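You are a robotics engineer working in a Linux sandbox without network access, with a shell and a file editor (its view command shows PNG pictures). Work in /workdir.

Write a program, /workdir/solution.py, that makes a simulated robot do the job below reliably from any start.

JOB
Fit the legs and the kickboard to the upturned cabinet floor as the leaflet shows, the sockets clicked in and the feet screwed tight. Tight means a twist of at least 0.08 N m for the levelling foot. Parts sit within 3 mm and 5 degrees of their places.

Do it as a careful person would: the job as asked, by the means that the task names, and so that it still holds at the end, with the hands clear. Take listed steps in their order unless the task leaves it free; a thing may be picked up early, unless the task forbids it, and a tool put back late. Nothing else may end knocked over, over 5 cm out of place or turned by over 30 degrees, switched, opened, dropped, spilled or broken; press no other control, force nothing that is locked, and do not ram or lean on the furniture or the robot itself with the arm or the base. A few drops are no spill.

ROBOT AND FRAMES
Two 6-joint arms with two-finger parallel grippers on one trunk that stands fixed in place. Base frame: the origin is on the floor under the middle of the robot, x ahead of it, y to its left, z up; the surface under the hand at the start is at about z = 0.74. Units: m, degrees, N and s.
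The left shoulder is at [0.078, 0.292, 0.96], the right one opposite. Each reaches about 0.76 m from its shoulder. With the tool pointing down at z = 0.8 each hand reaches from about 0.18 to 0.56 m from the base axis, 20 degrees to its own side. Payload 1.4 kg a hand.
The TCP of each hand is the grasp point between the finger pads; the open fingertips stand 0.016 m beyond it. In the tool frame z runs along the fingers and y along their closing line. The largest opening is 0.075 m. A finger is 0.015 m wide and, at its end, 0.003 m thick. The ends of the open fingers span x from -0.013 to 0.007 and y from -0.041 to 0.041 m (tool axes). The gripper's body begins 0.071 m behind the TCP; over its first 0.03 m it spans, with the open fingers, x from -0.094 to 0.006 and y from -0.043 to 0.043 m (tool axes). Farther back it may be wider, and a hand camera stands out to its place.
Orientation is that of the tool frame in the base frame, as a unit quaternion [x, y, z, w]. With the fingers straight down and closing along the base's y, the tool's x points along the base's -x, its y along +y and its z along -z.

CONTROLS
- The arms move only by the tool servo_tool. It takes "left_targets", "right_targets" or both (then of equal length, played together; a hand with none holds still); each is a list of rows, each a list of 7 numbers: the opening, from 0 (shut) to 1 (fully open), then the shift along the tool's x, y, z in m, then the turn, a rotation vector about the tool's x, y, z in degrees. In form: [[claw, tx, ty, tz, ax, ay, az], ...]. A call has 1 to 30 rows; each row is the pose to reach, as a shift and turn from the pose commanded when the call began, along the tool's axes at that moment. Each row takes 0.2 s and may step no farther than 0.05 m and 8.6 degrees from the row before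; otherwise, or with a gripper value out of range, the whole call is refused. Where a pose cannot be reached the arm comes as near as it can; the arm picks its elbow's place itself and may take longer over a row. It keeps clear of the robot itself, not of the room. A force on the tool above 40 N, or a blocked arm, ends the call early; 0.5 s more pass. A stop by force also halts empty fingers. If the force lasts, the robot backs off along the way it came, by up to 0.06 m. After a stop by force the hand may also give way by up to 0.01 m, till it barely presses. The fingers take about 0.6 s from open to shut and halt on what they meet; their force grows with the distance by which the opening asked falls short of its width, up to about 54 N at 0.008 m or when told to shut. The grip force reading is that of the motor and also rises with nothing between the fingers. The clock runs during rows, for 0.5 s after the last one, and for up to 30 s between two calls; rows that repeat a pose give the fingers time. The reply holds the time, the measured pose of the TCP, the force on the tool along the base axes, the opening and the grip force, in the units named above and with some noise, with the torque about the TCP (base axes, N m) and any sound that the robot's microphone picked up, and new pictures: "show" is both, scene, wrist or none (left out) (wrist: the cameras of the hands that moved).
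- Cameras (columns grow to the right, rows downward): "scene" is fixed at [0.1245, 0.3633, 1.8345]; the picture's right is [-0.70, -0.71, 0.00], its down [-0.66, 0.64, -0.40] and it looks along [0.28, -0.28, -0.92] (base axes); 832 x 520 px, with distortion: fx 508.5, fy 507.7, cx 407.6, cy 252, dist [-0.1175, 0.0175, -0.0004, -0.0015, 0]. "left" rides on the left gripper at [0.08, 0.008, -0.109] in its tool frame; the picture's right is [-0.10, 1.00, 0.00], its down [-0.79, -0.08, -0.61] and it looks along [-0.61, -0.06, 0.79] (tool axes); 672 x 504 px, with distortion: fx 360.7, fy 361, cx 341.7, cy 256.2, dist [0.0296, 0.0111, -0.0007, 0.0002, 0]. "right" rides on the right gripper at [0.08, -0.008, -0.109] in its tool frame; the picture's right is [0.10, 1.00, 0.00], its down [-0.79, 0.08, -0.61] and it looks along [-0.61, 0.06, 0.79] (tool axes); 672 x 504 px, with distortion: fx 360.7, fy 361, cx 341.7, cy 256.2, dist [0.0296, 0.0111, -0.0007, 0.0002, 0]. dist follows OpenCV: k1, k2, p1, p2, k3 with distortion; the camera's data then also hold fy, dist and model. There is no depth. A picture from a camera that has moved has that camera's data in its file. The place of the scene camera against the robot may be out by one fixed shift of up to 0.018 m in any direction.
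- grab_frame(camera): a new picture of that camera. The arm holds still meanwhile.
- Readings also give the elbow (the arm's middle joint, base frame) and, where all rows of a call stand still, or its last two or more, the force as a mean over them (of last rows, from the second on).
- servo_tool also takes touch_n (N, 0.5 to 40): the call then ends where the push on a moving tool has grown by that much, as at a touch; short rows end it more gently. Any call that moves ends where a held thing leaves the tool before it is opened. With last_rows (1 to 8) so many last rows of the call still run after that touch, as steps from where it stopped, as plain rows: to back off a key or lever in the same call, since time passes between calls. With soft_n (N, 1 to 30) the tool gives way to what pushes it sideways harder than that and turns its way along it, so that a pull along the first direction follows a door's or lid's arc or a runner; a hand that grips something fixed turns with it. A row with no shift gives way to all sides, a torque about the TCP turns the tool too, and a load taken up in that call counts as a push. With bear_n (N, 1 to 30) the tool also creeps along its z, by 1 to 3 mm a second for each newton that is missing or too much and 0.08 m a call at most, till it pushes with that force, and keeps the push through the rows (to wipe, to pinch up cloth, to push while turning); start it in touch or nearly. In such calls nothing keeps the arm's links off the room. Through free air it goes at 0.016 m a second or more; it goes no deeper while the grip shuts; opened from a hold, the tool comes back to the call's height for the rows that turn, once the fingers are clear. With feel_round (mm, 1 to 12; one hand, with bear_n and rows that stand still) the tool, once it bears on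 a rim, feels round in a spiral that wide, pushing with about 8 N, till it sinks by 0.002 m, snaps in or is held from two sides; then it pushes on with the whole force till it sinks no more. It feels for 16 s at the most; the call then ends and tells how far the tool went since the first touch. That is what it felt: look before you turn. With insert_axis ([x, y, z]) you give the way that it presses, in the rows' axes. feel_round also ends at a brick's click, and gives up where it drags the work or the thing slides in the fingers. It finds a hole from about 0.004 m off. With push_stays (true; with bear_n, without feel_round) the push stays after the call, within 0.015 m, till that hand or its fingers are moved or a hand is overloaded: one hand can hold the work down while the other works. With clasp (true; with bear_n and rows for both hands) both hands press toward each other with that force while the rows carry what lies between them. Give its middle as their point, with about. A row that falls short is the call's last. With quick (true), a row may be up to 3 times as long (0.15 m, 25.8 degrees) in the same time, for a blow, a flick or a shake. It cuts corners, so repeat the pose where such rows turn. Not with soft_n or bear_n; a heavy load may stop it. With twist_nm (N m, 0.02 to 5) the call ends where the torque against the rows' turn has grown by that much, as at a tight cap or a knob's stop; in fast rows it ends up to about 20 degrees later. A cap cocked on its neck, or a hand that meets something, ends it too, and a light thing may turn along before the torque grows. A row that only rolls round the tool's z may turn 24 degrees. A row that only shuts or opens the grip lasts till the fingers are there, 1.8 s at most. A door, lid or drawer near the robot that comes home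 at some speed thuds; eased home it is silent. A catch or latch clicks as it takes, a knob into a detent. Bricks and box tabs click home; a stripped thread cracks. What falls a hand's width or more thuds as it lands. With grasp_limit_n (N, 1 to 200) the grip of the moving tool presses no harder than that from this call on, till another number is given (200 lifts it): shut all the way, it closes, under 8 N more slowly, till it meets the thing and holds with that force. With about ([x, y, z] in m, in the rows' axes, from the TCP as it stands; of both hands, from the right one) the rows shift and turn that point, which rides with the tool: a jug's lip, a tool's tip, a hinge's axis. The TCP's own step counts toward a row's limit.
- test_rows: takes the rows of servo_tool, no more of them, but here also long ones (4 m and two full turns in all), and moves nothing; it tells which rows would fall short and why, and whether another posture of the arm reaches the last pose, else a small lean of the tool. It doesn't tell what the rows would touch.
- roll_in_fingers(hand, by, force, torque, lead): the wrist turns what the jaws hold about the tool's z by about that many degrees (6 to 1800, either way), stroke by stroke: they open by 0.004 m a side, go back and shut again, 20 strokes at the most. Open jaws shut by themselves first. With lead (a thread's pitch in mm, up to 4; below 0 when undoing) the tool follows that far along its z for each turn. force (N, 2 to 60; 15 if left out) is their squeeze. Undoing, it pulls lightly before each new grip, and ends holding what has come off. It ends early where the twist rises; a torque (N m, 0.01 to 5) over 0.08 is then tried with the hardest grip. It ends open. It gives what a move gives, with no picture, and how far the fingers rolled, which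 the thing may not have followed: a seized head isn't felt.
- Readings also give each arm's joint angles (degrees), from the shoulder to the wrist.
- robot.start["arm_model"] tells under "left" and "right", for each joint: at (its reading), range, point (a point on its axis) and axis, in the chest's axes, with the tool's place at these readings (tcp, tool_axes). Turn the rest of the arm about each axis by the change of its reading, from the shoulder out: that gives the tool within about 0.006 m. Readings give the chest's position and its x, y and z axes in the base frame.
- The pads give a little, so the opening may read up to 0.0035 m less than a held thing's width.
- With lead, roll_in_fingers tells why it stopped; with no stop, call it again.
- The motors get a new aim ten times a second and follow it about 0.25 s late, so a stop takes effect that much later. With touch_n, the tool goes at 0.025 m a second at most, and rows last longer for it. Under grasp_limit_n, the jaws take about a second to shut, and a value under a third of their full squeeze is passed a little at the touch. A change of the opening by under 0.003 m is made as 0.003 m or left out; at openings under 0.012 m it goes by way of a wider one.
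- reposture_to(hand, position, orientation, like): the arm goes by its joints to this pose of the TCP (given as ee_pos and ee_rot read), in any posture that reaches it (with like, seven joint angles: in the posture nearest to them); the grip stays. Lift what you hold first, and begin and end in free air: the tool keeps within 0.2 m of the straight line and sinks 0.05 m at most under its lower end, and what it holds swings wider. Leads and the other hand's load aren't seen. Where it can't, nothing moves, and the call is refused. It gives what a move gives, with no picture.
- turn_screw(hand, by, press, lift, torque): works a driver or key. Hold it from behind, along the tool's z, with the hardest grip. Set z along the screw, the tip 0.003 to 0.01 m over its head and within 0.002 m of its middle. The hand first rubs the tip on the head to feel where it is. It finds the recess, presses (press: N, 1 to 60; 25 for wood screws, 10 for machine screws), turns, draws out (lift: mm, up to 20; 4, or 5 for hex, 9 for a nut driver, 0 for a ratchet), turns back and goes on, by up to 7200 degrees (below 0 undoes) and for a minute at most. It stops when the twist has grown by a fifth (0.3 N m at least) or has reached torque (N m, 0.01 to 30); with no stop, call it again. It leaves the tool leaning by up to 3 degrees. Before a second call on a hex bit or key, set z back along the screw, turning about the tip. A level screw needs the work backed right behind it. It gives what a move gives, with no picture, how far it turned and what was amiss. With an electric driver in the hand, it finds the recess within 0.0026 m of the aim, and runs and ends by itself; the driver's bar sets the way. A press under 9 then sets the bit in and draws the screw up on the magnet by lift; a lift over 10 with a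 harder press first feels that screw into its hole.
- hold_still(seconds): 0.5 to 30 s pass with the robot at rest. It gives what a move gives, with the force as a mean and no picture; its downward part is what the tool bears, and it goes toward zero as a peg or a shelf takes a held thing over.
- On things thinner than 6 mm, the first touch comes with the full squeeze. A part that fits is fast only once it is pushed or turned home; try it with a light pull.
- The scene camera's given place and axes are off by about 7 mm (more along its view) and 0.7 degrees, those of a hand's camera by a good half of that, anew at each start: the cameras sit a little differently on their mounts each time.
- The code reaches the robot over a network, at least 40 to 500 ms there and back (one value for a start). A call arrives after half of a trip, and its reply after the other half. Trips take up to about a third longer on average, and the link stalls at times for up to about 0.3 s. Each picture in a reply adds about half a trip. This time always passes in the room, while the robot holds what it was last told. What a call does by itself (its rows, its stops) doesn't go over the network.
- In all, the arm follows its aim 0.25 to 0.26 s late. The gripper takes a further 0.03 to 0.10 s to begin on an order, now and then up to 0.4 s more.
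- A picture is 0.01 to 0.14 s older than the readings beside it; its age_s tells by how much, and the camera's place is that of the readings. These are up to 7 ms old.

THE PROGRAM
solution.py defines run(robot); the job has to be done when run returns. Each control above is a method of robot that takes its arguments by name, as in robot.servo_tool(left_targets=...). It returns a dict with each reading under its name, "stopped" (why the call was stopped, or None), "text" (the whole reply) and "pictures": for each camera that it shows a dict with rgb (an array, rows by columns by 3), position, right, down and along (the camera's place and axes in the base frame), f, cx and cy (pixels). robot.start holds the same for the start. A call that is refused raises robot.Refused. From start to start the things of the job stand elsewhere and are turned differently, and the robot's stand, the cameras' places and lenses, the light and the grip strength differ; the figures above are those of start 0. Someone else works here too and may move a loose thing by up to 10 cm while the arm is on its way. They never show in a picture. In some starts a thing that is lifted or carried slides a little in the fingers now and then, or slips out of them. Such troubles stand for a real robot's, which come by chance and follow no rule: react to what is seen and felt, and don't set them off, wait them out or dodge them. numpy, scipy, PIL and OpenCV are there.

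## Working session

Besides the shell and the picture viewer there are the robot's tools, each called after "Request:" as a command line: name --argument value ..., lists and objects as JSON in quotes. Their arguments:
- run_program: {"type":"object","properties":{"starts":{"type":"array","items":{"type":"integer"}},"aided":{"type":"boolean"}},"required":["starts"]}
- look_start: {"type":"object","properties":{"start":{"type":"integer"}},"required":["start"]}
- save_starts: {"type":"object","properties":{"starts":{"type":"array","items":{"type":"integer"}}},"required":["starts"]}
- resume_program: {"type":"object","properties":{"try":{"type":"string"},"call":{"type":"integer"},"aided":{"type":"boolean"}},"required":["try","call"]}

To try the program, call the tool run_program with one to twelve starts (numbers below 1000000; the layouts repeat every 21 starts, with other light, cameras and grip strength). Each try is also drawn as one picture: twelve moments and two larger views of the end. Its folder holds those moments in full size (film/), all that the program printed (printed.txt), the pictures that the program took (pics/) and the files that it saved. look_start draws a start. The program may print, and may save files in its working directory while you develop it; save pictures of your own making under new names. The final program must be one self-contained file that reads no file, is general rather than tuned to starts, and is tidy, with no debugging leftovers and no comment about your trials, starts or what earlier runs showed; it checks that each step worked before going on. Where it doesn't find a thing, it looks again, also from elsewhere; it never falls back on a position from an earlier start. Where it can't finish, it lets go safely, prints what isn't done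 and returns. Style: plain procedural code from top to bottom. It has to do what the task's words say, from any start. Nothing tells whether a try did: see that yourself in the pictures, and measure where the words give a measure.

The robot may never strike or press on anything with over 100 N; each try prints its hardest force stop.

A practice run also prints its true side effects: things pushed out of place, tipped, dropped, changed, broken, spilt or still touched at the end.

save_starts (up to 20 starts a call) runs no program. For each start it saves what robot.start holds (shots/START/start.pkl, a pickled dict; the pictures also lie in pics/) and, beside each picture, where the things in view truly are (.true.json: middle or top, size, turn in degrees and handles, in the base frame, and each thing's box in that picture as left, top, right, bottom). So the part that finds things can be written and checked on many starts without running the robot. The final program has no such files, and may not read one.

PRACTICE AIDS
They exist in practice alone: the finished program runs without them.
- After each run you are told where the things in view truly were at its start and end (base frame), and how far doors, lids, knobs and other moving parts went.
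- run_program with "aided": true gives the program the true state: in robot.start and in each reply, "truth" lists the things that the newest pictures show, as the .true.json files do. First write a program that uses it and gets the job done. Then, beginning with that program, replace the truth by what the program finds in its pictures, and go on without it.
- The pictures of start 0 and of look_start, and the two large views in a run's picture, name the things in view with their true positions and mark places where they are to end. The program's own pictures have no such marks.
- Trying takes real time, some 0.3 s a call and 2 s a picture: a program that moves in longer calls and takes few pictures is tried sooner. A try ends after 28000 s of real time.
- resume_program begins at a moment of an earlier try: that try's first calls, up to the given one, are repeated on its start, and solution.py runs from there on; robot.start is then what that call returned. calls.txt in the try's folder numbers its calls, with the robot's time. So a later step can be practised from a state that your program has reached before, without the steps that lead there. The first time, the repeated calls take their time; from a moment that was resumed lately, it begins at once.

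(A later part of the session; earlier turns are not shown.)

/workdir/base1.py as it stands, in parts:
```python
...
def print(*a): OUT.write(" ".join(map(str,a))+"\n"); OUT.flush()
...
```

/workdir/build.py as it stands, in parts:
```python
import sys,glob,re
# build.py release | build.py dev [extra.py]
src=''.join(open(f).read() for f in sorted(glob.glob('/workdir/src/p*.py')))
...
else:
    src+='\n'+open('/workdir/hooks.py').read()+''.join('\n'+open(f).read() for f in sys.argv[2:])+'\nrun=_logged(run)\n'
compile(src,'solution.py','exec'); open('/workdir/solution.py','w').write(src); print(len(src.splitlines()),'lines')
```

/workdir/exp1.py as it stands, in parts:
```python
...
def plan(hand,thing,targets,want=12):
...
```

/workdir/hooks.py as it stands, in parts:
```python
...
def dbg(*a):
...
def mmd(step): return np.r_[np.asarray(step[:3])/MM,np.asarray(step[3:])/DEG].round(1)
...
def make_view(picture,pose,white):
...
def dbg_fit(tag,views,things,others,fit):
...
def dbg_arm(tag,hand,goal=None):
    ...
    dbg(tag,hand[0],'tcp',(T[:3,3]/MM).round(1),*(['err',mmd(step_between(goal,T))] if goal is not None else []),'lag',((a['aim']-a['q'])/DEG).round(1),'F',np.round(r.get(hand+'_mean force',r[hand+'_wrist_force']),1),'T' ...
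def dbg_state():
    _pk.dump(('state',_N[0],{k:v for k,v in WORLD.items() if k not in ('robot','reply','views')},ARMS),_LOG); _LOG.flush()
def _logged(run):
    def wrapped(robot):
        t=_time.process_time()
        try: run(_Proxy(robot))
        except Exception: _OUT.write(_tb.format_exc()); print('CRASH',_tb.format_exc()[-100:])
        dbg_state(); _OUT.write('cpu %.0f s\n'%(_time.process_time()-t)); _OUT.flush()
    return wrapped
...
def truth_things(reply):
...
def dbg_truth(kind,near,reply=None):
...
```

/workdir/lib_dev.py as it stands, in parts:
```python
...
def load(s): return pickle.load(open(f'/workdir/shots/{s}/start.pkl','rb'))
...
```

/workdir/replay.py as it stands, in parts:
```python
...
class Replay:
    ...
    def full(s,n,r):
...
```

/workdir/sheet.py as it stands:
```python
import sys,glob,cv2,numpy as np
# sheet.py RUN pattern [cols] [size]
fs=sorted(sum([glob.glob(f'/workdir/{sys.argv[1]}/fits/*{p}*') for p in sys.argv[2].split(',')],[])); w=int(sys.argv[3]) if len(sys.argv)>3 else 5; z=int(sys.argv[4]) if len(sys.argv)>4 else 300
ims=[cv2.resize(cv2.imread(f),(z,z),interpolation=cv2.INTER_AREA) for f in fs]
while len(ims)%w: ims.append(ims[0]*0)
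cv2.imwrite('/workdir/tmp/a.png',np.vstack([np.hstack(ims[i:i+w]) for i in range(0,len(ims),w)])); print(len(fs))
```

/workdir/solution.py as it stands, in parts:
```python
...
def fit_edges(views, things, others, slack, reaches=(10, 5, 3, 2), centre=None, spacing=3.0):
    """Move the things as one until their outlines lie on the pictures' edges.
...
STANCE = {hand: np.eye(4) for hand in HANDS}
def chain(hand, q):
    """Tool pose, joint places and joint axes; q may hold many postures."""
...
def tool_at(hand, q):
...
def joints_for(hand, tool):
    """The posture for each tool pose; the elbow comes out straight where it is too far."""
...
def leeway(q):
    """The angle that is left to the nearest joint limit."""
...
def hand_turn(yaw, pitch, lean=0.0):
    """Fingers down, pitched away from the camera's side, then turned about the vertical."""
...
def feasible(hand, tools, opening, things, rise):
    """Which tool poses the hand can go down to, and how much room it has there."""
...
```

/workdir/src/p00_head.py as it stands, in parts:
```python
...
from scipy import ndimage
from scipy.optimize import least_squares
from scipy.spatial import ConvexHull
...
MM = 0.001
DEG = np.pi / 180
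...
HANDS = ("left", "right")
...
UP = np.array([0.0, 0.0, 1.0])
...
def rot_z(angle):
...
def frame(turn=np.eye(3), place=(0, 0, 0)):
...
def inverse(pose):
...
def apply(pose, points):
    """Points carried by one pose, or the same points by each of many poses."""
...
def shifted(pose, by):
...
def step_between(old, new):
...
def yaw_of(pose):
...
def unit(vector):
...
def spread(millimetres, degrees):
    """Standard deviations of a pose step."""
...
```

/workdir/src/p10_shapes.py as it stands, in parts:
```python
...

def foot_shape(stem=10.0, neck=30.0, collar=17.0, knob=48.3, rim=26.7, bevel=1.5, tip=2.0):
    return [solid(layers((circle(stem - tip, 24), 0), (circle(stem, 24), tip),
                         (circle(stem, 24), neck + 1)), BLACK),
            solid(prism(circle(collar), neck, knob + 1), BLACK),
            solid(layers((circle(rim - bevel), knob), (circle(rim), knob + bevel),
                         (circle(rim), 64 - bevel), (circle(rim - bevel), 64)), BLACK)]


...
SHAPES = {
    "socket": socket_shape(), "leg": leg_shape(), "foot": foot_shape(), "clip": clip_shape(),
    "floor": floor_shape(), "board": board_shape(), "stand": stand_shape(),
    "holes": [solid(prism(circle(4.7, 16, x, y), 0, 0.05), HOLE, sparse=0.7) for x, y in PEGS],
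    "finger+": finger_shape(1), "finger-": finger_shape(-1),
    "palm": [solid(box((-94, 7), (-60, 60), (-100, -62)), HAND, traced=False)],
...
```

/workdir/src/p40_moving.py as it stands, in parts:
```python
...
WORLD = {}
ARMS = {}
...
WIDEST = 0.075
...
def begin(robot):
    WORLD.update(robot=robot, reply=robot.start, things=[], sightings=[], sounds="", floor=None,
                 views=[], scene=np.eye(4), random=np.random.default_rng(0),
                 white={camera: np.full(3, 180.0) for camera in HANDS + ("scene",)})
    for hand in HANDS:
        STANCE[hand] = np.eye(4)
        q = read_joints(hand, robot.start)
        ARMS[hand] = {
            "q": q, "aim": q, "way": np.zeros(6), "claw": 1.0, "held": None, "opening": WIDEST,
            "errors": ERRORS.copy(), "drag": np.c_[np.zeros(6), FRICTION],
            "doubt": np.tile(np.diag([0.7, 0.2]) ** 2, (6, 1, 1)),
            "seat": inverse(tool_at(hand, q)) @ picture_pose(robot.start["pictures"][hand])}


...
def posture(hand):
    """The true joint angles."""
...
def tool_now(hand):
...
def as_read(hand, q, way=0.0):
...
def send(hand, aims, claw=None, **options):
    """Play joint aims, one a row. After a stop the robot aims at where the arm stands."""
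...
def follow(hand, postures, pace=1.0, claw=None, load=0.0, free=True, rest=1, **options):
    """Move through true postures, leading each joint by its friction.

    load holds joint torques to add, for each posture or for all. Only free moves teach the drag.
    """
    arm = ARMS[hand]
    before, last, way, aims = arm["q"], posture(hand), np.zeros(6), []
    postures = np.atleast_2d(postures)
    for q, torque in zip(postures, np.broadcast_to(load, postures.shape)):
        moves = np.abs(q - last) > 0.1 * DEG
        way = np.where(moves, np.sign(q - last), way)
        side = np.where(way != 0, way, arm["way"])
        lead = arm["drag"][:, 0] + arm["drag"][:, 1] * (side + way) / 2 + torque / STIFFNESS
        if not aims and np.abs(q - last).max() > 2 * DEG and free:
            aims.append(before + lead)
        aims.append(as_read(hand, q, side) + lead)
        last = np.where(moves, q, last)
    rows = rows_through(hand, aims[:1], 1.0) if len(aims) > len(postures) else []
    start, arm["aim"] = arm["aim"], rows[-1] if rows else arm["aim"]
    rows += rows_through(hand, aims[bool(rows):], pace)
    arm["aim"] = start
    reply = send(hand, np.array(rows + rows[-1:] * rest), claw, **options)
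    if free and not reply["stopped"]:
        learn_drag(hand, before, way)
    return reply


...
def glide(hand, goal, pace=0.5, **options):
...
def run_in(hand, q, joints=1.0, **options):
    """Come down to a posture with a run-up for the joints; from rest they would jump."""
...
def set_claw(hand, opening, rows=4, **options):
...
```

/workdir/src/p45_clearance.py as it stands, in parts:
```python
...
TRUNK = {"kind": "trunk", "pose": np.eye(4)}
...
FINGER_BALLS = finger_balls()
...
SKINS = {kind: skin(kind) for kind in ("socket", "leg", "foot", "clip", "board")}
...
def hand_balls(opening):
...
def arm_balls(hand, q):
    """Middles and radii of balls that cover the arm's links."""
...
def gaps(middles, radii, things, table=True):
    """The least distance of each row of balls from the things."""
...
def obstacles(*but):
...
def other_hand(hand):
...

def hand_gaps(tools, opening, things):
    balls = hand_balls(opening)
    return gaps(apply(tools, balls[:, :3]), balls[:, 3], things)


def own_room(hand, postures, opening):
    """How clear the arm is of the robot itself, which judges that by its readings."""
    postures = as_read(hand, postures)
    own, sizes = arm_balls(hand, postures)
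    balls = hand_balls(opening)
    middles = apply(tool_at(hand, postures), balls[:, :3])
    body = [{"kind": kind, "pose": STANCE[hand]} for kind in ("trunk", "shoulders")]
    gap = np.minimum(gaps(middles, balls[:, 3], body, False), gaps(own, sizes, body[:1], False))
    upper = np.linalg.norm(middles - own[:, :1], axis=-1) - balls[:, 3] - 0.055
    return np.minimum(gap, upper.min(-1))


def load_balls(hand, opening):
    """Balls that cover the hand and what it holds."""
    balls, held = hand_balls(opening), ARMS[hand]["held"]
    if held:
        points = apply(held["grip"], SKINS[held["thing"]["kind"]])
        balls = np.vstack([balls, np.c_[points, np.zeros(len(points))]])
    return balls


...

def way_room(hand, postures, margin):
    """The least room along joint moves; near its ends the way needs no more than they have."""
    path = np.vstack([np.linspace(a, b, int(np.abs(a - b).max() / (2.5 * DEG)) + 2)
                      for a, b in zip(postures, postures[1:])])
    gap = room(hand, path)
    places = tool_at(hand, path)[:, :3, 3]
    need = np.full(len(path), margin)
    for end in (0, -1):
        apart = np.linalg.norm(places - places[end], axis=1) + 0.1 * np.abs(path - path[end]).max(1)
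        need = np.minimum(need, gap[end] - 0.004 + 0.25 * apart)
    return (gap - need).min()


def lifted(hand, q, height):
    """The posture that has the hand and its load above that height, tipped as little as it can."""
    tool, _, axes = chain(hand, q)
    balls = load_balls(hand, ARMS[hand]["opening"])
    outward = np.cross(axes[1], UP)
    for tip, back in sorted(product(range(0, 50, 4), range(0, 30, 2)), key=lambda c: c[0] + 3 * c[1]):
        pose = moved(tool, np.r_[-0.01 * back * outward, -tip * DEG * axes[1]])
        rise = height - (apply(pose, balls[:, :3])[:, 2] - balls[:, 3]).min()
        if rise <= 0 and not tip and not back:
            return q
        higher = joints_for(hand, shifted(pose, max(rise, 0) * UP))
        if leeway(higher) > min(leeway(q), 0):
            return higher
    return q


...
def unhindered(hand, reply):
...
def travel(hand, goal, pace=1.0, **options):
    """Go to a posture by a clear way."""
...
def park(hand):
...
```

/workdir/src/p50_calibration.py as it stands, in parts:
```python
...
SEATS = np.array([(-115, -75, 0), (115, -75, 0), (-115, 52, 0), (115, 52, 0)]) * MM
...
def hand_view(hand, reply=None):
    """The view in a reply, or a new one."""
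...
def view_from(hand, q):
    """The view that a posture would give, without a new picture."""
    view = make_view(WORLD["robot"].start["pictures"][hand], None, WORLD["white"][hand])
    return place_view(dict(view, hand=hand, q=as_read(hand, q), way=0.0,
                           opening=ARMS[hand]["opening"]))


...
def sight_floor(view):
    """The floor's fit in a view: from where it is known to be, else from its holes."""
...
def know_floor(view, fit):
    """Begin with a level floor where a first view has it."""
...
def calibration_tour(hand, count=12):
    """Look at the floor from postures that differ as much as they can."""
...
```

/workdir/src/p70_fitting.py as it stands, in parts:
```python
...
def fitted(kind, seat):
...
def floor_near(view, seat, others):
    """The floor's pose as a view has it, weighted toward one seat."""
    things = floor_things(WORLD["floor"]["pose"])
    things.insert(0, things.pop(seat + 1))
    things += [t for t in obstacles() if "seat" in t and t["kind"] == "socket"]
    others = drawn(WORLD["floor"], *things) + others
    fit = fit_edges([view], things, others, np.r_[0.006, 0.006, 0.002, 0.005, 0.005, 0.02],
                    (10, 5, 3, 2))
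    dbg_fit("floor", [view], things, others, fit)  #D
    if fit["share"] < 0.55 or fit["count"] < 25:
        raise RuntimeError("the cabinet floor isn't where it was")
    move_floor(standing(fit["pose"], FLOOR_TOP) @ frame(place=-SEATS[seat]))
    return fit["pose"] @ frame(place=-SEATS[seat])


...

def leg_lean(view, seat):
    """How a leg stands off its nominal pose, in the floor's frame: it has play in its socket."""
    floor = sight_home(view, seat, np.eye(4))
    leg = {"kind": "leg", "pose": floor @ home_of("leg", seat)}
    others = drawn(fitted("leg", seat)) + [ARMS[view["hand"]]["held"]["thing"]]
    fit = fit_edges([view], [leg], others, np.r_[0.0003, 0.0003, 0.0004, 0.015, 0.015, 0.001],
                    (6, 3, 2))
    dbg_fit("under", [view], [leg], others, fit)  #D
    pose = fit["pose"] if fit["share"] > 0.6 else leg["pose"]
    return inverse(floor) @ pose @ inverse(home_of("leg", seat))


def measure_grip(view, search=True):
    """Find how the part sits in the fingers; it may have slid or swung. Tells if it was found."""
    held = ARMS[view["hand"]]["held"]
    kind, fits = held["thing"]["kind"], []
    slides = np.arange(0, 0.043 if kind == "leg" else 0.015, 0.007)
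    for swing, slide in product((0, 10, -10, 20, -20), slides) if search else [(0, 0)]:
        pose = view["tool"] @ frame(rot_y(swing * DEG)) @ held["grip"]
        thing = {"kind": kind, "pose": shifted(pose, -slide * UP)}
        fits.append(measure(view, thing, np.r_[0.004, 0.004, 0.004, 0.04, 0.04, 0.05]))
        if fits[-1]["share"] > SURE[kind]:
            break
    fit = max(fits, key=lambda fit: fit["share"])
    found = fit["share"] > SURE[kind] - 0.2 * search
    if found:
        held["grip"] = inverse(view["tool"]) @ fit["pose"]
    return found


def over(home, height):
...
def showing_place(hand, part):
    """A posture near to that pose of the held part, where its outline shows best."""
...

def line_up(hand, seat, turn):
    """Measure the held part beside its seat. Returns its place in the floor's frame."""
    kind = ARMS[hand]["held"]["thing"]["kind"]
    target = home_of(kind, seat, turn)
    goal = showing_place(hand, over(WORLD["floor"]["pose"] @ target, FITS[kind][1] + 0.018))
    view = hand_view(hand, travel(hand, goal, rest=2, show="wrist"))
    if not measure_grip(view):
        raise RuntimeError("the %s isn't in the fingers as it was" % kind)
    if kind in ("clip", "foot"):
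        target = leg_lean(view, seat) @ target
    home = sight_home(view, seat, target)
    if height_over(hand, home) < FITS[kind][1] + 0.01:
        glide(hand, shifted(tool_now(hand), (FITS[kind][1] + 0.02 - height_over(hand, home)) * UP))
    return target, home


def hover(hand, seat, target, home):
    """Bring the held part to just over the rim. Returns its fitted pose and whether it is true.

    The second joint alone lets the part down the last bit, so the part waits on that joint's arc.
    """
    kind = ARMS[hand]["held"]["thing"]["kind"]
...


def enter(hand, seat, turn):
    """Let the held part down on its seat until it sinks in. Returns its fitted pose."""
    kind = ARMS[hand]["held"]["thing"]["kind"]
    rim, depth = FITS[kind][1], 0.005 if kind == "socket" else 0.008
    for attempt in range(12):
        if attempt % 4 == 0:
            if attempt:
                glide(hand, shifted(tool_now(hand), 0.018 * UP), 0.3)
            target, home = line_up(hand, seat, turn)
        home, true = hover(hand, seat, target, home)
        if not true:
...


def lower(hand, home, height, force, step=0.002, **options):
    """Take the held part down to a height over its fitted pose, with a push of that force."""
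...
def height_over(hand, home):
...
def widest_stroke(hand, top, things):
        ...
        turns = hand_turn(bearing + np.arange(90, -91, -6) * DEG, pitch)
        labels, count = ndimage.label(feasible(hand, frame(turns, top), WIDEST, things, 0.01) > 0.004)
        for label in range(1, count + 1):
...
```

```bash
cd /workdir; cp -r src tmp/src_ctx3; cat > src/p60_grasping.py <<'E'
# ---------------------------------------------------------------- planning moves

PAD = np.array([-0.002, 0.0, 0.008])
# Per part: its width in the fingers, how low on it their tips may go, the least height of the
# pads' middle, and the grip force.
HOLDS = {"socket": (0.046, 0.0185, 0.027, 200), "leg": (0.032, 0.05, 0.06, 200),
         "clip": (0.042, 0.003, 0.008, 22), "foot": (0.053, 0.042, 0.054, 200),
         "board": (0.016, 0.093, 0.1, 200)}
# Per part: its height over the floor when it is home, how far above that it enters, and how
# far off it may be there.
FITS = {"socket": (-0.010, 0.010, 0.0013), "leg": (0.0057, 0.0223, 0.002),
        "clip": (0.028, 0.073, 0.0013), "foot": (0.0707, 0.030, 0.002),
        "board": (0.0, 0.032, 0.002)}
TURNS = {"socket": 4, "leg": 4, "clip": 1, "foot": 12, "board": 1}


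def grips_of(kind):
    """Tool poses, in a part's frame, that hold it."""
    alongs, yaws, pitches = [0], np.arange(0, 360, 7.5), np.arange(-40, 81, 5)
    if kind == "clip":
        yaws = yaws[np.abs(yaws % 180 - 90) < 24]
    if kind == "board":
        alongs, yaws, pitches = np.arange(-40, 41, 20), [0, 180], np.arange(-30, 40, 3)
    along, yaw, pitch = np.array(list(product(alongs, yaws * np.array(DEG), pitches * DEG))).T
    turns = hand_turn(yaw, pitch)
    depth = -(turns @ (np.array([(-0.010, 0, 0.016), (0.007, 0, 0.016)]) - PAD).T)[:, 2].min(1)
    height = np.maximum(HOLDS[kind][1] + depth, HOLDS[kind][2])
    return frame(turns, np.c_[along * MM, 0 * along, height]) @ frame(place=-PAD)


GRIPS = {kind: grips_of(kind) for kind in HOLDS}


def home_of(kind, seat, turn=0.0):
    """A part's fitted pose in the floor's frame."""
    place = np.array([0, 0.1, 0]) if kind == "board" else SEATS[seat]
    return frame(rot_z(turn), place + FITS[kind][0] * UP)


def open_width(kind):
    return float(np.clip(HOLDS[kind][0] + 0.02, 0.045, WIDEST))


def backed_off(tools, distance):
    """Tool poses drawn back, halfway between straight up and along the fingers."""
    return shifted(tools, distance * unit(UP - tools[..., :3, 2]))


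def strain(hand, tools, opening, things, rise=0.035):
    """What it costs the hand to work at each tool pose and over it; infinite where it can't."""
    shape, tools = tools.shape[:-2], tools.reshape(-1, 4, 4)
    q, above = joints_for(hand, tools), joints_for(hand, shifted(tools, rise * UP))
    keep = np.nonzero((leeway(q) > 1.5 * DEG) & (leeway(above) > -1 * DEG))[0]
    gap = np.full(len(tools), 1.0)
    for postures in (q, joints_for(hand, backed_off(tools, 0.025)), above):
        if len(keep):
            gap[keep] = np.minimum(gap[keep], clearance(hand, postures[keep], opening, things))
            keep = keep[gap[keep] > 0]
    cost = np.full(len(tools), np.inf)
    q, wrist = q[keep], chain(hand, q[keep])[1][:, 3:5, :2]
    cost[keep] = (np.linalg.norm(wrist - apply(tools[keep], PAD)[:, None, :2], axis=-1).sum(1)
                  + 0.02 * np.abs(q[:, 5]) + 0.03 * np.maximum(1 - leeway(q) / (10 * DEG), 0)
                  + 0.5 * np.maximum(48 * DEG - np.minimum(q, above[keep])[:, 2], 0)
                  + 15 * np.maximum(0.003 - gap[keep], 0))
    return cost.reshape(shape)


def seat_costs(hand, thing, seat):
    """Per turn of the part and grip, the cost of fitting it at a seat."""
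    kind = thing["kind"]
    things = [t for t in obstacles(thing) if t.get("seat") != seat or kind == "leg"]
    turns = np.arange(TURNS[kind]) * 2 * np.pi / TURNS[kind]
    grips = GRIPS[kind]
    upright = grips[:, 2, 2] < -np.cos((29 if kind == "socket" else 41) * DEG)
    costs = np.full((len(turns), len(grips)), np.inf)
    tools = (WORLD["floor"]["pose"] @ home_of(kind, seat, turns))[:, None] @ grips[upright]
    costs[:, upright] = strain(hand, tools, open_width(kind), things, FITS[kind][1] + 0.012)
    costs[costs > (0.2 if kind == "socket" else 0.34)] = np.inf
    return turns, costs


def pick_costs(hand, thing, poses=None, grips=slice(None)):
    """Per grip, the cost of taking a part from where it is, or from each of these poses."""
    kind = thing["kind"]
    tools = (thing["pose"] if poses is None else poses[:, None]) @ GRIPS[kind][grips]
    return 0.4 * strain(hand, tools, open_width(kind), obstacles(thing))


def direct_plan(things, seats):
    """The first move of the cheapest way to share the parts out to the seats, if there is one."""
    table, plans = np.full((len(things), len(seats)), 1.0), {}
    for hand in HANDS:
        picks = [pick_costs(hand, thing) for thing in things]
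        for j, seat in enumerate(seats):
            turns, costs = seat_costs(hand, things[0], seat)
            for i, thing in enumerate(things):
                total = picks[i] + costs
                turn, grip = np.unravel_index(total.argmin(), total.shape)
                if total.min() < table[i, j]:
                    table[i, j] = total.min()
                    plans[i, j] = {"hand": hand, "thing": thing, "seat": seat, "turn": turns[turn],
                                   "grip": GRIPS[thing["kind"]][grip]}
    pairs = [pair for pair in zip(*linear_sum_assignment(table)) if pair in plans]
    return plans[min(pairs, key=lambda pair: table[pair])] if pairs else None


# ---------------------------------------------------------------- taking parts

def drawn(*but):
    return [t for t in obstacles(*but) if t["kind"] in SHAPES]


def measure(view, thing, slack, reaches=(22, 11, 5, 3, 2)):
    fit = fit_edges([view], [thing], drawn(thing), slack, reaches)
    dbg_fit("m", [view], [thing], drawn(thing), fit)  #D
    return fit


def standing(pose, height):
    return frame(rot_z(yaw_of(pose)), (*pose[:2, 3], height))


def pick(plan):
    """Take a part up, looking at it on the way down. Tells whether it was where the plan had it."""
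    hand, thing = plan["hand"], plan["thing"]
    kind, expected = thing["kind"], thing["pose"]
    reply = travel(hand, joints_for(hand, backed_off(expected @ plan["grip"], 0.05)),
                   claw=open_width(kind) / WIDEST, rest=2, show="wrist")
    fit = measure(hand_view(hand, reply), thing, np.r_[0.02, 0.02, 0.002, 0.003, 0.003, 0.2])
    if fit["share"] < 0.55:
        raise RuntimeError("the %s isn't where it was" % kind)
    pose = fit["pose"]
    thing["pose"] = frame(pose[:3, :3], (*pose[:2, 3], expected[2, 3]))
    if np.abs(step_between(expected, thing["pose"]) / spread(5, 10)).max() > 1:
        return False
    tool = frame(expected[:3, :3], pose[:3, 3]) @ plan["grip"]
    unhindered(hand, glide(hand, backed_off(tool, 0.02), 0.3, rest=0))
    for _ in range(3):
        run_in(hand, joints_for(hand, tool))
        if np.linalg.norm(tool_now(hand)[:3, 3] - tool[:3, 3]) < 0.0025:
            break
    dbg_arm("at grasp", hand, tool)  #D
    set_claw(hand, 0.0, 6, grasp_limit_n=HOLDS[kind][3])
    dbg_arm("shut", hand, tool)  #D
    if abs(ARMS[hand]["opening"] + 0.001 - HOLDS[kind][0]) > 0.004:
        raise RuntimeError("the fingers missed the %s" % kind)
    grip = inverse(tool_now(hand)) @ pose
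    grip[1, 3] -= apply(grip, apply(plan["grip"], PAD))[1]
    ARMS[hand]["held"] = {"thing": thing, "grip": grip}
    unhindered(hand, glide(hand, shifted(tool_now(hand), 0.035 * UP)))
    return True


def part_now(hand):
    return tool_now(hand) @ ARMS[hand]["held"]["grip"]


def tool_for(hand, part):
    return part @ inverse(ARMS[hand]["held"]["grip"])


def let_go(hand, rise):
    """Open without strain on the part, and draw the hand up. Returns the view from there."""
    thing = ARMS[hand]["held"]["thing"]
    follow(hand, posture(hand), free=False)
    thing["pose"], tool = part_now(hand), tool_now(hand)
    ARMS[hand]["held"] = None
    set_claw(hand, open_width(thing["kind"]))
    dbg_arm("open", hand, tool)  #D
    goal = next(pose for pose in (shifted(tool, rise * UP), backed_off(tool, rise), tool)
                if pose is tool or leeway(joints_for(hand, pose)) > -2 * DEG)
    return hand_view(hand, glide(hand, goal, 0.4, rest=2, show="wrist"))


E
python3 - <<'E'
import re
def sub(f,a,b,n=1):
    s=open(f).read(); assert s.count(a)>=1,(f,a); open(f,'w').write(s.replace(a,b) if n==0 else s.replace(a,b,n))
sub('src/p00_head.py','from scipy.optimize import least_squares','from scipy.optimize import least_squares, linear_sum_assignment')
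s=open('src/p45_clearance.py').read()
i=s.index('def hand_gaps'); j=s.index('def load_balls')
s=s[:i]+'''def clearance(hand, postures, opening, things, load=np.zeros((0, 4))):
    """For each posture, how clear the arm is of the things, and of the robot by its readings."""
    balls = np.vstack([hand_balls(opening), load])
    own, sizes = arm_balls(hand, postures)
    middles = np.concatenate([apply(tool_at(hand, postures), balls[:, :3]), own], -2)
    gap = gaps(middles, np.r_[balls[:, 3], sizes], things + [TRUNK])
    postures, balls = as_read(hand, postures), balls[2 * len(FINGER_BALLS) - 40:]
    own, sizes = arm_balls(hand, postures)
    middles = apply(tool_at(hand, postures), balls[:, :3])
    body = [{"kind": kind, "pose": STANCE[hand]} for kind in ("trunk", "shoulders")]
    upper = np.linalg.norm(middles - own[:, :1], axis=-1) - balls[:, 3] - 0.055
    return np.min([gap, gaps(middles, balls[:, 3], body, False) - 0.004, upper.min(-1),
                   gaps(own, sizes, body[:1], False)], 0)


'''.replace("postures, balls = as_read(hand, postures), balls[2 * len(FINGER_BALLS) - 40:]","postures = as_read(hand, postures)")+s[j:]
i=s.index('def load_balls'); j=s.index('def way_room')
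s=s[:i]+'''def load_balls(hand):
    """Points that cover what the hand holds, as balls."""
    held = ARMS[hand]["held"]
    points = apply(held["grip"], SKINS[held["thing"]["kind"]]) if held else np.zeros((0, 3))
    return np.c_[points, np.zeros(len(points))]


def rough_balls(hand, q):
    """A few balls that cover the whole arm."""
    balls = MM * np.array([(-10, 0, -10, 50), (-44, 0, -75, 75), (-44, 0, -150, 45),
                           (30, 0, -120, 20), (80, 0, -114, 25)])
    return np.vstack([np.column_stack(arm_balls(hand, q)),
                      np.c_[apply(tool_at(hand, q), balls[:, :3]), balls[:, 3]]])


def room(hand, postures):
    """For each posture, how clear the arm and its load are of the things and the robot."""
    postures, opening = np.atleast_2d(postures), ARMS[hand]["opening"]
    gap = clearance(hand, postures, opening, obstacles(), load_balls(hand))
    balls = np.vstack([hand_balls(opening), load_balls(hand)])
    own, sizes = arm_balls(hand, postures)
    middles = np.concatenate([apply(tool_at(hand, postures), balls[:, :3]), own], -2)
    for *middle, radius in rough_balls(other_hand(hand), posture(other_hand(hand))):
        apart = np.linalg.norm(middles - middle, axis=-1) - np.r_[balls[:, 3], sizes] - radius
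        gap = np.minimum(gap, apart.min(-1) - 0.01)
    return gap


'''+s[j:]
s=s.replace('balls = load_balls(hand, ARMS[hand]["opening"])','balls = np.vstack([hand_balls(ARMS[hand]["opening"]), load_balls(hand)])')
open('src/p45_clearance.py','w').write(s)
sub('src/p50_calibration.py','make_view(WORLD["robot"].start["pictures"][hand], None','make_view(ARMS[hand]["picture"], None')
sub('src/p40_moving.py','''            "seat": inverse(tool_at''','''            "picture": robot.start["pictures"][hand],
            "seat": inverse(tool_at''')
sub('src/p40_moving.py','if free and not reply["stopped"]:','if free and not reply["stopped"] and arm["q"][2] > 34 * DEG:')
sub('src/p10_shapes.py','rim=26.7','rim=26.4')
s=open('src/p70_fitting.py').read()
i=s.index('def leg_lean'); j=s.index('def measure_grip')
s=s[:i]+s[j:]
s=s.replace('''things += [t for t in obstacles() if "seat" in t and t["kind"] == "socket"]''','''things += [t for t in obstacles() if "seat" in t and t["kind"] in ("socket", "leg")]''')
i=s.index('def line_up'); j=s.index('def hover')
s=s[:i]+'''def line_up(hand, home):
    """Measure the held part beside its seat."""
    kind = ARMS[hand]["held"]["thing"]["kind"]
    goal = showing_place(hand, over(home, FITS[kind][1] + 0.018))
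    view = hand_view(hand, travel(hand, goal, rest=2, show="wrist"))
    if not measure_grip(view):
        raise RuntimeError("the %s isn't in the fingers as it was" % kind)
    if height_over(hand, home) < FITS[kind][1] + 0.01:
        glide(hand, shifted(tool_now(hand), (FITS[kind][1] + 0.02 - height_over(hand, home)) * UP))


'''+s[j:]
s=s.replace('''    rim, depth = FITS[kind][1], 0.005 if kind == "socket" else 0.008
''','''    rim, depth = FITS[kind][1], 0.005 if kind == "socket" else 0.008
    target = home_of(kind, seat, turn)
    if kind in ("clip", "foot"):
        leg = inverse(WORLD["floor"]["pose"]) @ fitted("leg", seat)["pose"]
        target[:2, 3] = apply(leg, 0.095 * UP)[:2]
    home = WORLD["floor"]["pose"] @ target
''').replace("            target, home = line_up(hand, seat, turn)\n","            line_up(hand, home)\n")
s=s.replace('''labels, count = ndimage.label(feasible(hand, frame(turns, top), WIDEST, things, 0.01) > 0.004)''','''tools = frame(turns, top) @ frame(place=-PAD)
        labels, count = ndimage.label(strain(hand, tools, WIDEST, things, 0.012) < 0.4)''')
open('src/p70_fitting.py','w').write(s)

s=open('hooks.py').read()
i=s.index('def dbg_state'); j=s.index('def _logged')
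s=s[:i]+'''def dbg_state(tag=''):
    arms={h:dict(a,picture={k:v for k,v in a['picture'].items() if k!='rgb'}) for h,a in ARMS.items()}
    _pk.dump(('state',_N[0],_pk.dumps(({k:v for k,v in WORLD.items() if k not in ('robot','reply','views')},arms,STANCE)),tag),_LOG); _LOG.flush(); dbg('STATE',tag)
_STATE=None
def restore(robot):
    import base64
    w,a,st=_pk.loads(base64.b64decode(_STATE[1])); _N[0]=_STATE[0]; WORLD.update(w,robot=robot,reply=robot.start,views=[]); ARMS.update(a); STANCE.update(st)
    for x in ARMS.values(): x['picture']['rgb']=np.zeros((504,672,3),np.uint8)
    dbg('RESUMED')
'''+s[j:]
open('hooks.py','w').write(s)
open('build.py','w').write('''import sys,glob,re,pickle,base64
# build.py release | build.py dev [extra.py ..] [RUN:CALL]
src=''.join(open(f).read() for f in sorted(glob.glob('/workdir/src/p*.py')))
if sys.argv[1]=='release':
    src=''.join(l for l in src.splitlines(True) if not l.rstrip().endswith('#D')).rstrip()+'\\n'
else:
    src+='\\n'+open('/workdir/hooks.py').read()
    for a in sys.argv[2:]:
        if ':' in a:
            run,n=a.split(':'); f=open(f'/workdir/runs/{run}/log.pkl','rb')
            while True:
                l=pickle.load(f)
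                if l[0]=='state' and l[1]==int(n): break
            src+='\\n_STATE=(%d,%r)\\n'%(l[1],base64.b64encode(l[2]))
        else: src+='\\n'+open(a).read()
    src+='\\nrun=_logged(run)\\n'
compile(src,'solution.py','exec'); open('/workdir/solution.py','w').write(src); print(len(src.splitlines()),'lines')
''')
E
cat > exp5.py <<'E'
def setup(robot,hands):
    begin(robot)
    for h in HANDS:
        v=hand_view(h,robot.start); fit=sight_floor(v)
        if fit and not WORLD['floor']: know_floor(v,fit)
    th=truth_things(robot.start)
    WORLD['things']+=[t for t in th if t['kind']!='floor']
    for h in HANDS: park(h)
    for h in hands:
        calibration_tour(h); park(h)
    retruth()
    dbg('floor',WORLD['floor']['pose'][:3,3]/MM,yaw_of(WORLD['floor']['pose'])/DEG); dbg_truth('floor',np.zeros(2),robot.start)
    WORLD['views']=[]
def retruth():
    th=truth_things(send('left',np.array([ARMS['left']['aim']]),show='scene'))
    G=WORLD['floor']['pose']@inverse([t for t in th if t['kind']=='floor'][0]['pose'])
    keep=[t for t in WORLD['things'] if 'seat' in t]
    new=[dict(t,pose=G@t['pose']) for t in th if t['kind']!='floor']
    WORLD['things']=[WORLD['floor']]+keep+[t for t in new if not any(k['kind']==t['kind'] and np.linalg.norm(k['pose'][:2,3]-t['pose'][:2,3])<.02 for k in keep)]
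def bring(kind,seats):
    for k in range(5):
        p=direct_plan([t for t in WORLD['things'] if t['kind']==kind and 'seat' not in t],seats)
        if not p: dbg('NO PLAN',kind,seats); return None,None,None
        h=p['hand']; dbg('PLAN',kind,p['seat'],h,joints_for(h,p['thing']['pose']@p['grip'])/DEG)
        park(other_hand(h))
        try:
            if pick(p): return h,p['seat'],enter(h,p['seat'],p['turn'])
        except RuntimeError as e:
            dbg('RETRY',str(e))
            if ARMS[h]['held']: raise
            set_claw(h,WIDEST); park(h); retruth()
def done(h,seat,home,rise):
    t=ARMS[h]['held']['thing']; v=let_go(h,rise); dbg_truth(t['kind'],home[:2,3]); t.update(seat=seat); 
    f=measure(v,t,spread(3,3)); dbg('HOME ERR',mmd(step_between(home,f['pose']))); t['pose']=home
    dbg_state(t['kind'])
def free(kind,seats): return [s for s in seats if not fitted(kind,s)]
def run(robot):
    if _STATE: restore(robot)
    else: setup(robot,HANDS); dbg_state('setup')
    for k in range(2):
        if not free('socket',(2,3)): break
        h,seat,home=bring('socket',free('socket',(2,3))); WORLD['sounds']=''
        if not h: continue
        for f in (8,16,22,28,34):
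            lower(h,home,-.0005,f)
            if 'snap' in WORLD['sounds']: break
        done(h,seat,home,.045)
    for k in range(2):
        if not free('leg',(2,3)): break
        h,seat,home=bring('leg',free('leg',(2,3)))
        if not h: continue
        for z,f in ((.002,0),(-.001,4)): lower(h,home,z,f)
        done(h,seat,home,.06)
    for k in range(2):
        if not free('clip',(2,3)): break
        h,seat,home=bring('clip',free('clip',(2,3)))
        if not h: continue
        for z,f in ((.03,0),(.005,0),(-.001,4)): lower(h,home,z,f)
        done(h,seat,home,.11)
    h,seat,home=bring('foot',[3])
    for z,f in ((.02,0),(.014,0),(.01,0)): lower(h,home,z,f,show='wrist'); dbg_truth('foot',home[:2,3])
    done(h,seat,home,.03)
E
python3 build.py dev exp5.py && time python3 fake.py 0 && grep -v "^[0-9]* [0-9]*s fit" tmp/fake0/out.txt | cut -c1-170 | grep -E "PLAN|HOME|RETRY|Error|line|cpu" | head -40
```

```text
1682 lines
CRASH imeError("the cabinet floor isn't where it was")
RuntimeError: the cabinet floor isn't where it was

39 95s PLAN socket 2 left [-22.65  44.35  90.02  35.71  88.23 -10.04]
55 125s HOME ERR [-2.2  1.4  0.4  0.3  0.7  0. ]
55 125s PLAN socket 3 left [ -2.57  21.28 129.94  18.74  90.87   4.81]
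71 156s HOME ERR [-3.7  3.2 10.3  0.8  0.6 -0. ]
71 156s PLAN leg 3 left [ -4.03  30.67 105.38  33.92  90.96   5.35]
95 203s HOME ERR [ 0.4  0.8  0.9 -0.  -0.   0. ]
95 203s PLAN leg 2 left [-37.76  28.15 109.41  32.97  86.52 -20.01]
115 244s HOME ERR [-1.6  0.8 -0.1  0.1  0.2  0.2]
115 244s PLAN clip 3 right [ 11.07  65.96  51.91  61.97  80.   -89.38]
128 273s RETRY the cabinet floor isn't where it was
  File "/workdir/solution.py", line 1592, in wrapped
  File "/workdir/solution.py", line 1674, in run
  File "/workdir/solution.py", line 1645, in bring
  File "/workdir/solution.py", line 1492, in enter
  File "/workdir/solution.py", line 1466, in hover
  File "/workdir/solution.py", line 1402, in sight_home
  File "/workdir/solution.py", line 1393, in floor_near
    raise RuntimeError("the cabinet floor isn't where it was")
RuntimeError: the cabinet floor isn't where it was
cpu 20 s
real	0m18.727s
user	0m20.425s
sys	0m0.395s
```

```bash
cd /workdir; sed -n '/PLAN socket 3/,/PLAN leg 3/p;/PLAN clip/,/RETRY/p' tmp/fake0/out.txt | cut -c1-190
```

```text
55 125s PLAN socket 3 left [ -2.57  21.28 129.94  18.74  90.87   4.81]
56 128s fit m socket 0.99 146 d [-0.4 -0.   0.2  0.   0.  -0. ] sd [0.2 0.1 0.2 0.2 0.5 0.2] at [347.6 311.8 740.2] 149.9 0.0
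59 133s at grasp l tcp [343.5 311.3 774.6] err [-0.8 -0.  -1.1 -0.   0.3  0. ] lag [ 0.5  1.3  1.1 -1.1  1.   0.7] F [0 0 0] T [0, 0, 0] o 66 0
60 135s shut l tcp [343.5 311.3 774.6] err [-0.8 -0.  -1.1 -0.   0.3  0. ] lag [ 0.5  1.3  1.1 -1.1  1.   0.7] F [0 0 0] T [0, 0, 0] o 45 50
63 143s fit m socket 0.99 159 d [ 0.  -0.3 -0.3 -0.   0.   0. ] sd [0.1 0.2 0.1 0.3 0.3 0.1] at [ 314.2 -104.6  774.3] 86.9 0.1
65 147s fit m socket 0.87 130 d [-0.  0.  0.  0.  0.  0.] sd [0.1 0.2 0.1 0.4 0.3 0.2] at [362.7 -69.  756.1] 86.9 0.0
65 147s fit floor holes 1.00 166 d [ 0.5 -0.3 -0.2 -0.1  0.   0. ] sd [0.1 0.1 0.1 0.1 0.1 0.1] at [363.2 -69.1 755.8] -93.0 0.1
65 147s hover socket 0 0.19 [-0.5  0.1  0. ]
66 148s dropped err -2 1.8 -5 0.6 0.4 -0 lag 0.2 1.4 0.7 -0.7 0.5 0.3 F 0 0 0 T 0 0 0
67 150s lower 5 0 err -1.3 0.6 3.1 0.2 0.1 -0 lag 0.1 -1.3 1.1 -1.1 0.4 0.2 F 0 0 0 T 0 0 0
67 150s fit floor holes 0.99 166 d [-0.2  0.1 -0.2 -0.   0.1 -0. ] sd [0.1 0.1 0.1 0.1 0.1 0.1] at [363.  -69.  755.8] -93.1 0.1
67 150s landed 0 err -1.2 0.4 -6.9 0.2 0.1 0 lag 0.1 -1.3 1.1 -1.1 0.4 0.2 F 0 0 0 T 0 0 0
68 150s ! servo_tool {'heard': 'snap'}
68 152s lower -0 8 err -3.2 3.2 10.2 0.6 0.4 0 lag 0.1 5.2 2.9 -3.2 0.3 0.1 F 0 0 0 T 0 0 0
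70 154s open l tcp [357.3 -62.6 790.6] err [0. 0. 0. 0. 0. 0.] lag [ 0.1  0.7  1.  -0.9  0.4  0.2] F [0 0 0] T [0, 0, 0] o 66 0
71 156s    truth socket [0.36, -0.066, 0.756] [np.float64(0.756), 0] yaw 87 tilt 1
71 156s fit m socket 0.99 153 d [-0.1  0.3  0.2  0.2  0.2 -0. ] sd [0.1 0.2 0.2 0.4 0.3 0.2] at [359.3 -65.7 756.1] 86.9 1.0
71 156s HOME ERR [-3.7  3.2 10.3  0.8  0.6 -0. ]
71 156s STATE socket
71 156s PLAN leg 3 left [ -4.03  30.67 105.38  33.92  90.96   5.35]
115 244s PLAN clip 3 right [ 11.07  65.96  51.91  61.97  80.   -89.38]
119 255s fit m clip 0.92 227 d [-0.  -0.3  0.2 -0.1 -0.  -0. ] sd [0.1 0.2 0.3 0.4 0.4 0.2] at [ 558.3 -213.9  740.2] -12.1 0.1
122 260s at grasp r tcp [ 558.5 -217.5  759. ] err [-0.5 -0.3 -1.3 -0.1  0.  -0.1] lag [ 0.4  1.3  1.1 -1.1  0.9  0.7] F [0 0 0] T [0, 0, 0] o 62 0
123 262s shut r tcp [ 558.4 -217.5  759. ] err [-0.5 -0.3 -1.3 -0.1  0.  -0.1] lag [ 0.4  1.3  1.1 -1.1  0.9  0.7] F [0 0 0] T [0, 0, 0] o 40 50
126 269s fit m clip 0.88 143 d [ 0.1 -0.6 -0.2 -0.4  0.1  0.1] sd [0.2 0.1 0.3 0.3 0.3 0.2] at [302.2 -68.5 874.8] -92.5 0.5
128 273s fit floor holes 0.53 246 d [-0.  -1.6  0.6  0.1  0.2  0. ] sd [0.2 0.1 0.2 0.  0.1 0. ] at [362.6 -69.1 756.6] -92.5 0.2
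128 273s RETRY the cabinet floor isn't where it was
```

Request:
run_program --starts '[0,11]' --aided true

```text
start 0: the program ran to its end; ended at 419 s after 196 calls; force stops 0; side effects: lg foot1 is still touched; picture: runs/021_start0/film.png
truly, at the start (base frame, m): cabinet floor middle [0.317, 0.049, 0.748], turned -93.0 degrees; cabinet leg middle [0.508, 0.284, 0.787], turned 170.0 degrees; cabinet leg middle [0.565, 0.135, 0.787], turned 162.0 degrees; cabinet leg middle [0.429, 0.325, 0.787], turned -28.0 degrees; cabinet leg middle [0.339, 0.521, 0.787], turned -50.0 degrees; plinth clip middle [0.285, -0.186, 0.748], turned -20.0 degrees; plinth clip middle [0.561, -0.202, 0.748], turned -12.0 degrees; green kickboard middle [0.509, 0.03, 0.803], turned -90.0 degrees; leg socket middle [0.214, 0.35, 0.759], turned 32.0 degrees; levelling foot middle [0.574, -0.118, 0.772], turned 23.0 degrees; leg socket middle [0.28, 0.447, 0.759], turned 91.0 degrees; levelling foot middle [0.342, -0.32, 0.772], turned -163.0 degrees; leg socket middle [0.348, 0.312, 0.759], turned 150.0 degrees; levelling foot middle [0.206, -0.189, 0.772], turned 159.0 degrees; leg socket middle [0.45, 0.465, 0.759], turned 35.0 degrees; levelling foot middle [0.393, -0.145, 0.772], turned -37.0 degrees
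truly, at the end (base frame, m): cabinet floor middle [0.317, 0.049, 0.748], turned -93.0 degrees; cabinet leg middle [0.508, 0.284, 0.787], turned 170.0 degrees; cabinet leg middle [0.565, 0.135, 0.787], turned 162.0 degrees; cabinet leg middle [0.363, -0.068, 0.808], turned -93.0 degrees; cabinet leg middle [0.375, 0.161, 0.809], turned -93.0 degrees; plinth clip middle [0.385, 0.16, 0.792], turned -92.0 degrees; plinth clip middle [0.373, -0.069, 0.792], turned -93.0 degrees; green kickboard middle [0.509, 0.032, 0.803], turned -90.0 degrees; levelling foot middle [0.574, -0.118, 0.772], turned 23.0 degrees; levelling foot middle [0.372, -0.055, 0.893], turned -125.0 degrees; leg socket middle [0.363, -0.068, 0.765], turned 87.0 degrees; levelling foot middle [0.206, -0.189, 0.772], turned 159.0 degrees; leg socket middle [0.375, 0.162, 0.765], turned -3.0 degrees; levelling foot middle [0.393, -0.145, 0.772], turned -37.0 degrees; leaflet middle [0.763, -0.21, 0.873], turned -91.0 degrees
CRASH imeError("the cabinet floor isn't where it was")
RuntimeError: the cabinet floor isn't where it was

start 11: the program ran to its end; ended at 396 s after 163 calls; force stops 0; side effects: lg clip0 is still touched; picture: runs/021_start11/film.png
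truly, at the start (base frame, m): cabinet floor middle [0.339, -0.006, 0.748], turned -88.0 degrees; cabinet leg middle [0.59, 0.279, 0.787], turned -59.0 degrees; cabinet leg middle [0.432, 0.317, 0.787], turned 66.0 degrees; cabinet leg middle [0.333, 0.432, 0.787], turned 78.0 degrees; cabinet leg middle [0.585, 0.064, 0.787], turned -92.0 degrees; plinth clip middle [0.271, -0.256, 0.748], turned -80.0 degrees; plinth clip middle [0.23, -0.349, 0.748], turned -92.0 degrees; green kickboard middle [0.509, 0.03, 0.803], turned -90.0 degrees; leg socket middle [0.292, 0.323, 0.759], turned -129.0 degrees; levelling foot middle [0.211, -0.085, 0.772], turned -124.0 degrees; leg socket middle [0.432, 0.417, 0.759], turned 121.0 degrees; levelling foot middle [0.308, -0.395, 0.772], turned -17.0 degrees; leg socket middle [0.576, 0.386, 0.759], turned 74.0 degrees; levelling foot middle [0.388, -0.406, 0.772], turned -8.0 degrees; leg socket middle [0.224, 0.471, 0.759], turned -31.0 degrees; levelling foot middle [0.58, -0.29, 0.772], turned 157.0 degrees
truly, at the end (base frame, m): cabinet floor middle [0.34, -0.005, 0.748], turned -87.0 degrees; cabinet leg middle [0.59, 0.279, 0.787], turned -59.0 degrees; cabinet leg middle [0.398, -0.116, 0.809], turned 3.0 degrees; cabinet leg middle [0.386, 0.113, 0.809], turned 4.0 degrees; cabinet leg middle [0.585, 0.064, 0.787], turned -92.0 degrees; plinth clip middle [0.403, -0.116, 0.872], turned -88.0 degrees; plinth clip middle [0.23, -0.349, 0.748], turned -92.0 degrees; green kickboard middle [0.509, 0.03, 0.803], turned -90.0 degrees; levelling foot middle [0.211, -0.085, 0.772], turned -124.0 degrees; leg socket middle [0.386, 0.113, 0.765], turned 93.0 degrees; levelling foot middle [0.308, -0.395, 0.772], turned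 -17.0 degrees; leg socket middle [0.399, -0.117, 0.765], turned 3.0 degrees; levelling foot middle [0.388, -0.406, 0.772], turned -8.0 degrees; leg socket middle [0.224, 0.471, 0.759], turned -31.0 degrees; levelling foot middle [0.58, -0.29, 0.772], turned 157.0 degrees; leaflet middle [0.751, -0.273, 0.873], turned -89.0 degrees
CRASH imeError("the cabinet floor isn't where it was")
RuntimeError: the cabinet floor isn't where it was
```

```bash
cd /workdir; for r in 021_start0 021_start11; do grep -E "PLAN|HOME|RETRY|STATE|hover|landed|heard" runs/$r/out.txt | cut -c1-120 | tail -42; tail -22 runs/$r/out.txt | grep -E "^[0-9]" | tail -4| cut -c1-200; done; python3 sheet.py runs/021_start0 019 4 400
```

```text
72 166s hover socket 0 2.28 [0.6 1.7 0. ]
74 169s hover socket 1 1.85 [-1.6  1.7  0. ]
76 173s hover socket 2 1.66 [ 2.  -3.1  0. ]
78 176s hover socket 3 1.77 [-2.1  2.2  0. ]
80 180s hover socket 0 -0.29 [-0.3  0.1  0. ]
82 182s landed 2 err -1 -0 -2 0.1 0.2 0.1 lag 0.2 1.5 1.1 -1.8 1.1 -0 F 2 -1 4 T 0.03 0.11 0.04
84 185s ! servo_tool {'heard': 'snap'}
87 191s HOME ERR [ 1.1 -0.1  1.1  0.2  0.2  0.2]
87 191s STATE socket
87 191s PLAN leg 3 left [ -4.15  32.41 104.75  34.4   92.2   12.44]
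100 220s hover leg 0 8.11 [2.3 0.6 0. ]
102 224s hover leg 0 5.21 [2.3 1.2 0. ]
104 227s hover leg 0 2.63 [-0.5  0.6  0. ]
106 230s landed 2 err -0.8 -0.9 -9 -0 0 -0 lag 0.2 1.4 0.4 -0.7 -0.9 -0.7 F 2 -1 2 T 0.12 0.04 0.08
111 239s HOME ERR [ 1.5  0.7 -0.3 -0.1 -0.  -0.1]
111 239s STATE leg
111 239s PLAN leg 2 left [-37.66  29.64 108.83  32.86  88.52 -12.81]
122 263s hover leg 0 4.76 [1.6 2.  0. ]
124 266s hover leg 1 4.54 [0.6 0.4 0. ]
126 270s landed 0 err -0.2 -0.3 -7 -0.2 -0 0.3 lag 0.6 1.1 0.8 -1.1 1.1 0.5 F 1 0 2 T -0.03 0.12 -0.05
131 279s HOME ERR [ 1.6 -0.6 -0.5 -0.3 -0.5 -0.2]
131 279s STATE leg
131 279s PLAN clip 3 right [ 10.81  66.78  52.14  62.05  79.56 -89.46]
148 316s hover clip 0 1.49 [ 1.7 -1.7  0. ]
150 320s hover clip 1 1.49 [1.1 0.9 0. ]
152 323s hover clip 2 1.02 [-1.  -0.4  0. ]
154 326s landed 0 err -0.5 0.5 -10.7 -0.3 0 -0.2 lag 0.4 1 0.8 -1 0.7 -0.3 F 1 0 2 T 0.01 0.14 0
160 342s HOME ERR [-0.6 -0.   1.3  0.4  1.  -0.3]
160 342s STATE clip
160 342s PLAN clip 2 right [ 12.81  15.7  147.01  12.3   60.08 -77.83]
171 366s hover clip 0 5.78 [ 3.8 -1.   0. ]
173 369s hover clip 0 4.58 [1.9 1.  0. ]
175 373s hover clip 1 1.79 [1.2 1.8 0. ]
177 376s hover clip 2 1.85 [-0.3  1.1  0. ]
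179 379s landed 1 err -1.2 -0.7 -26.2 -1.3 1.5 -0.8 lag 0.3 -2.6 -0.1 1.7 0.4 -0.9 F 3 5 -2 T 0.09 -0.01 -0.04
185 393s HOME ERR [ 0.7  3.1 -1.4  2.7  1.4  1.4]
185 393s STATE clip
185 393s PLAN foot 3 right [ -4.58  16.79 129.46  24.9   90.06   1.15]
196 419s RETRY the cabinet floor isn't where it was
    home, true = hover(hand, seat, target, home)
  File "solution.py", line 1466, in hover
196 419s STATE 
196 419s STATE 
55 148s hover socket 0 1.44 [ 1.  -0.5  0. ]
57 152s landed 1 err 3.6 -0.2 0 -0.1 -1.1 0.1 lag -0.4 2 0.6 -0.9 0.5 0.7 F -3 1 6 T 0.04 0.09 -0.08
59 156s hover socket 0 3.94 [1.  0.8 0. ]
61 160s landed 2 err 0.6 -0.5 -1.3 0.1 -0.3 0 lag 0.5 1.5 1.1 -1.7 0.4 0.2 F 1 1 4 T 0.01 0.07 -0.01
63 162s ! servo_tool {'heard': 'snap'}
66 170s HOME ERR [1.2 0.2 1.3 0.  0.7 0.1]
66 170s STATE socket
66 170s PLAN socket 3 left [-7.34 57.43 66.47 37.01 94.15 12.17]
80 203s hover socket 0 6.71 [4.6 2.7 0. ]
82 207s hover socket 0 4.66 [0.7 1.1 0. ]
84 210s landed 1 err -0.6 -0.7 -0.9 0.5 -0.7 -1.1 lag 0.2 1.5 1.3 -1.8 0.1 1.4 F 3 -4 6 T 0.1 0.08 -0.3
86 215s hover socket 0 6.9 [ 2.6 -1.1  0. ]
88 219s hover socket 0 3.97 [-0.2  0.8  0. ]
90 223s landed 3 err -0.3 -0.6 -0.6 0 -0.6 -1.6 lag 0.2 2 0.7 -1.2 -0.9 0.6 F 1 -0 4 T 0.14 0.04 -0.11
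92 225s ! servo_tool {'heard': 'snap'}
95 233s HOME ERR [ 1.2 -0.6  1.9 -0.3 -0.6  0.1]
95 233s STATE socket
95 233s PLAN leg 2 left [-24.5   18.87 123.81  28.12  92.44  14.49]
97 243s PLAN leg 2 left [-24.23  19.86 122.4   28.38  92.5   13.94]
107 267s hover leg 0 5.24 [0.1 2.3 0. ]
109 271s hover leg 0 2.51 [0.3 0.7 0. ]
111 275s landed 1 err -0.1 -0.5 -7.5 -0.1 -0.1 -0.2 lag 0.3 1.2 0.9 -1.2 -1 -0.6 F 0 -0 2 T 0.12 0.05 0.07
116 286s HOME ERR [ 0.9  0.1 -0.6 -0.2 -0.2 -1.1]
116 286s STATE leg
116 286s PLAN leg 3 left [ -0.24  24.19 116.82  19.8   93.8   11.34]
126 313s hover leg 0 8.05 [3.4 3.2 0. ]
128 317s hover leg 0 1.93 [0.2 1.8 0. ]
130 321s landed 1 err 0.6 -0.2 -1.6 -0.1 -0.1 0.1 lag 0.4 1.3 1.4 -1.9 1 0.7 F 1 -1 3 T 0.08 0.08 -0.08
132 325s hover leg 0 8.11 [0.5 0.7 0. ]
134 330s hover leg 0 1.41 [0.2 2.1 0. ]
136 334s hover leg 1 0.8 [-1.9  1.1  0. ]
138 338s hover leg 2 0.22 [ 1.2 -0.9  0. ]
140 341s landed 3 err 0.7 -1.5 -9 0.2 0.2 0.3 lag 0.4 -3 2 -1.9 1.2 0.7 F 9 -11 0 T 0.06 0.11 -0.1
145 352s HOME ERR [-0.1 -0.3 -4.6  0.1 -0.  -0.5]
145 352s STATE leg
145 352s PLAN clip 3 right [  9.77  25.45 134.26  31.26  89.26   0.96]
159 387s hover clip 0 -1.44 [5.9 0.5 0. ]
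161 391s hover clip 0 4.16 [-0.2 -2.   0. ]
163 396s RETRY the cabinet floor isn't where it was
    home, true = hover(hand, seat, target, home)
  File "solution.py", line 1466, in hover
163 396s STATE 
163 396s STATE 
17
```

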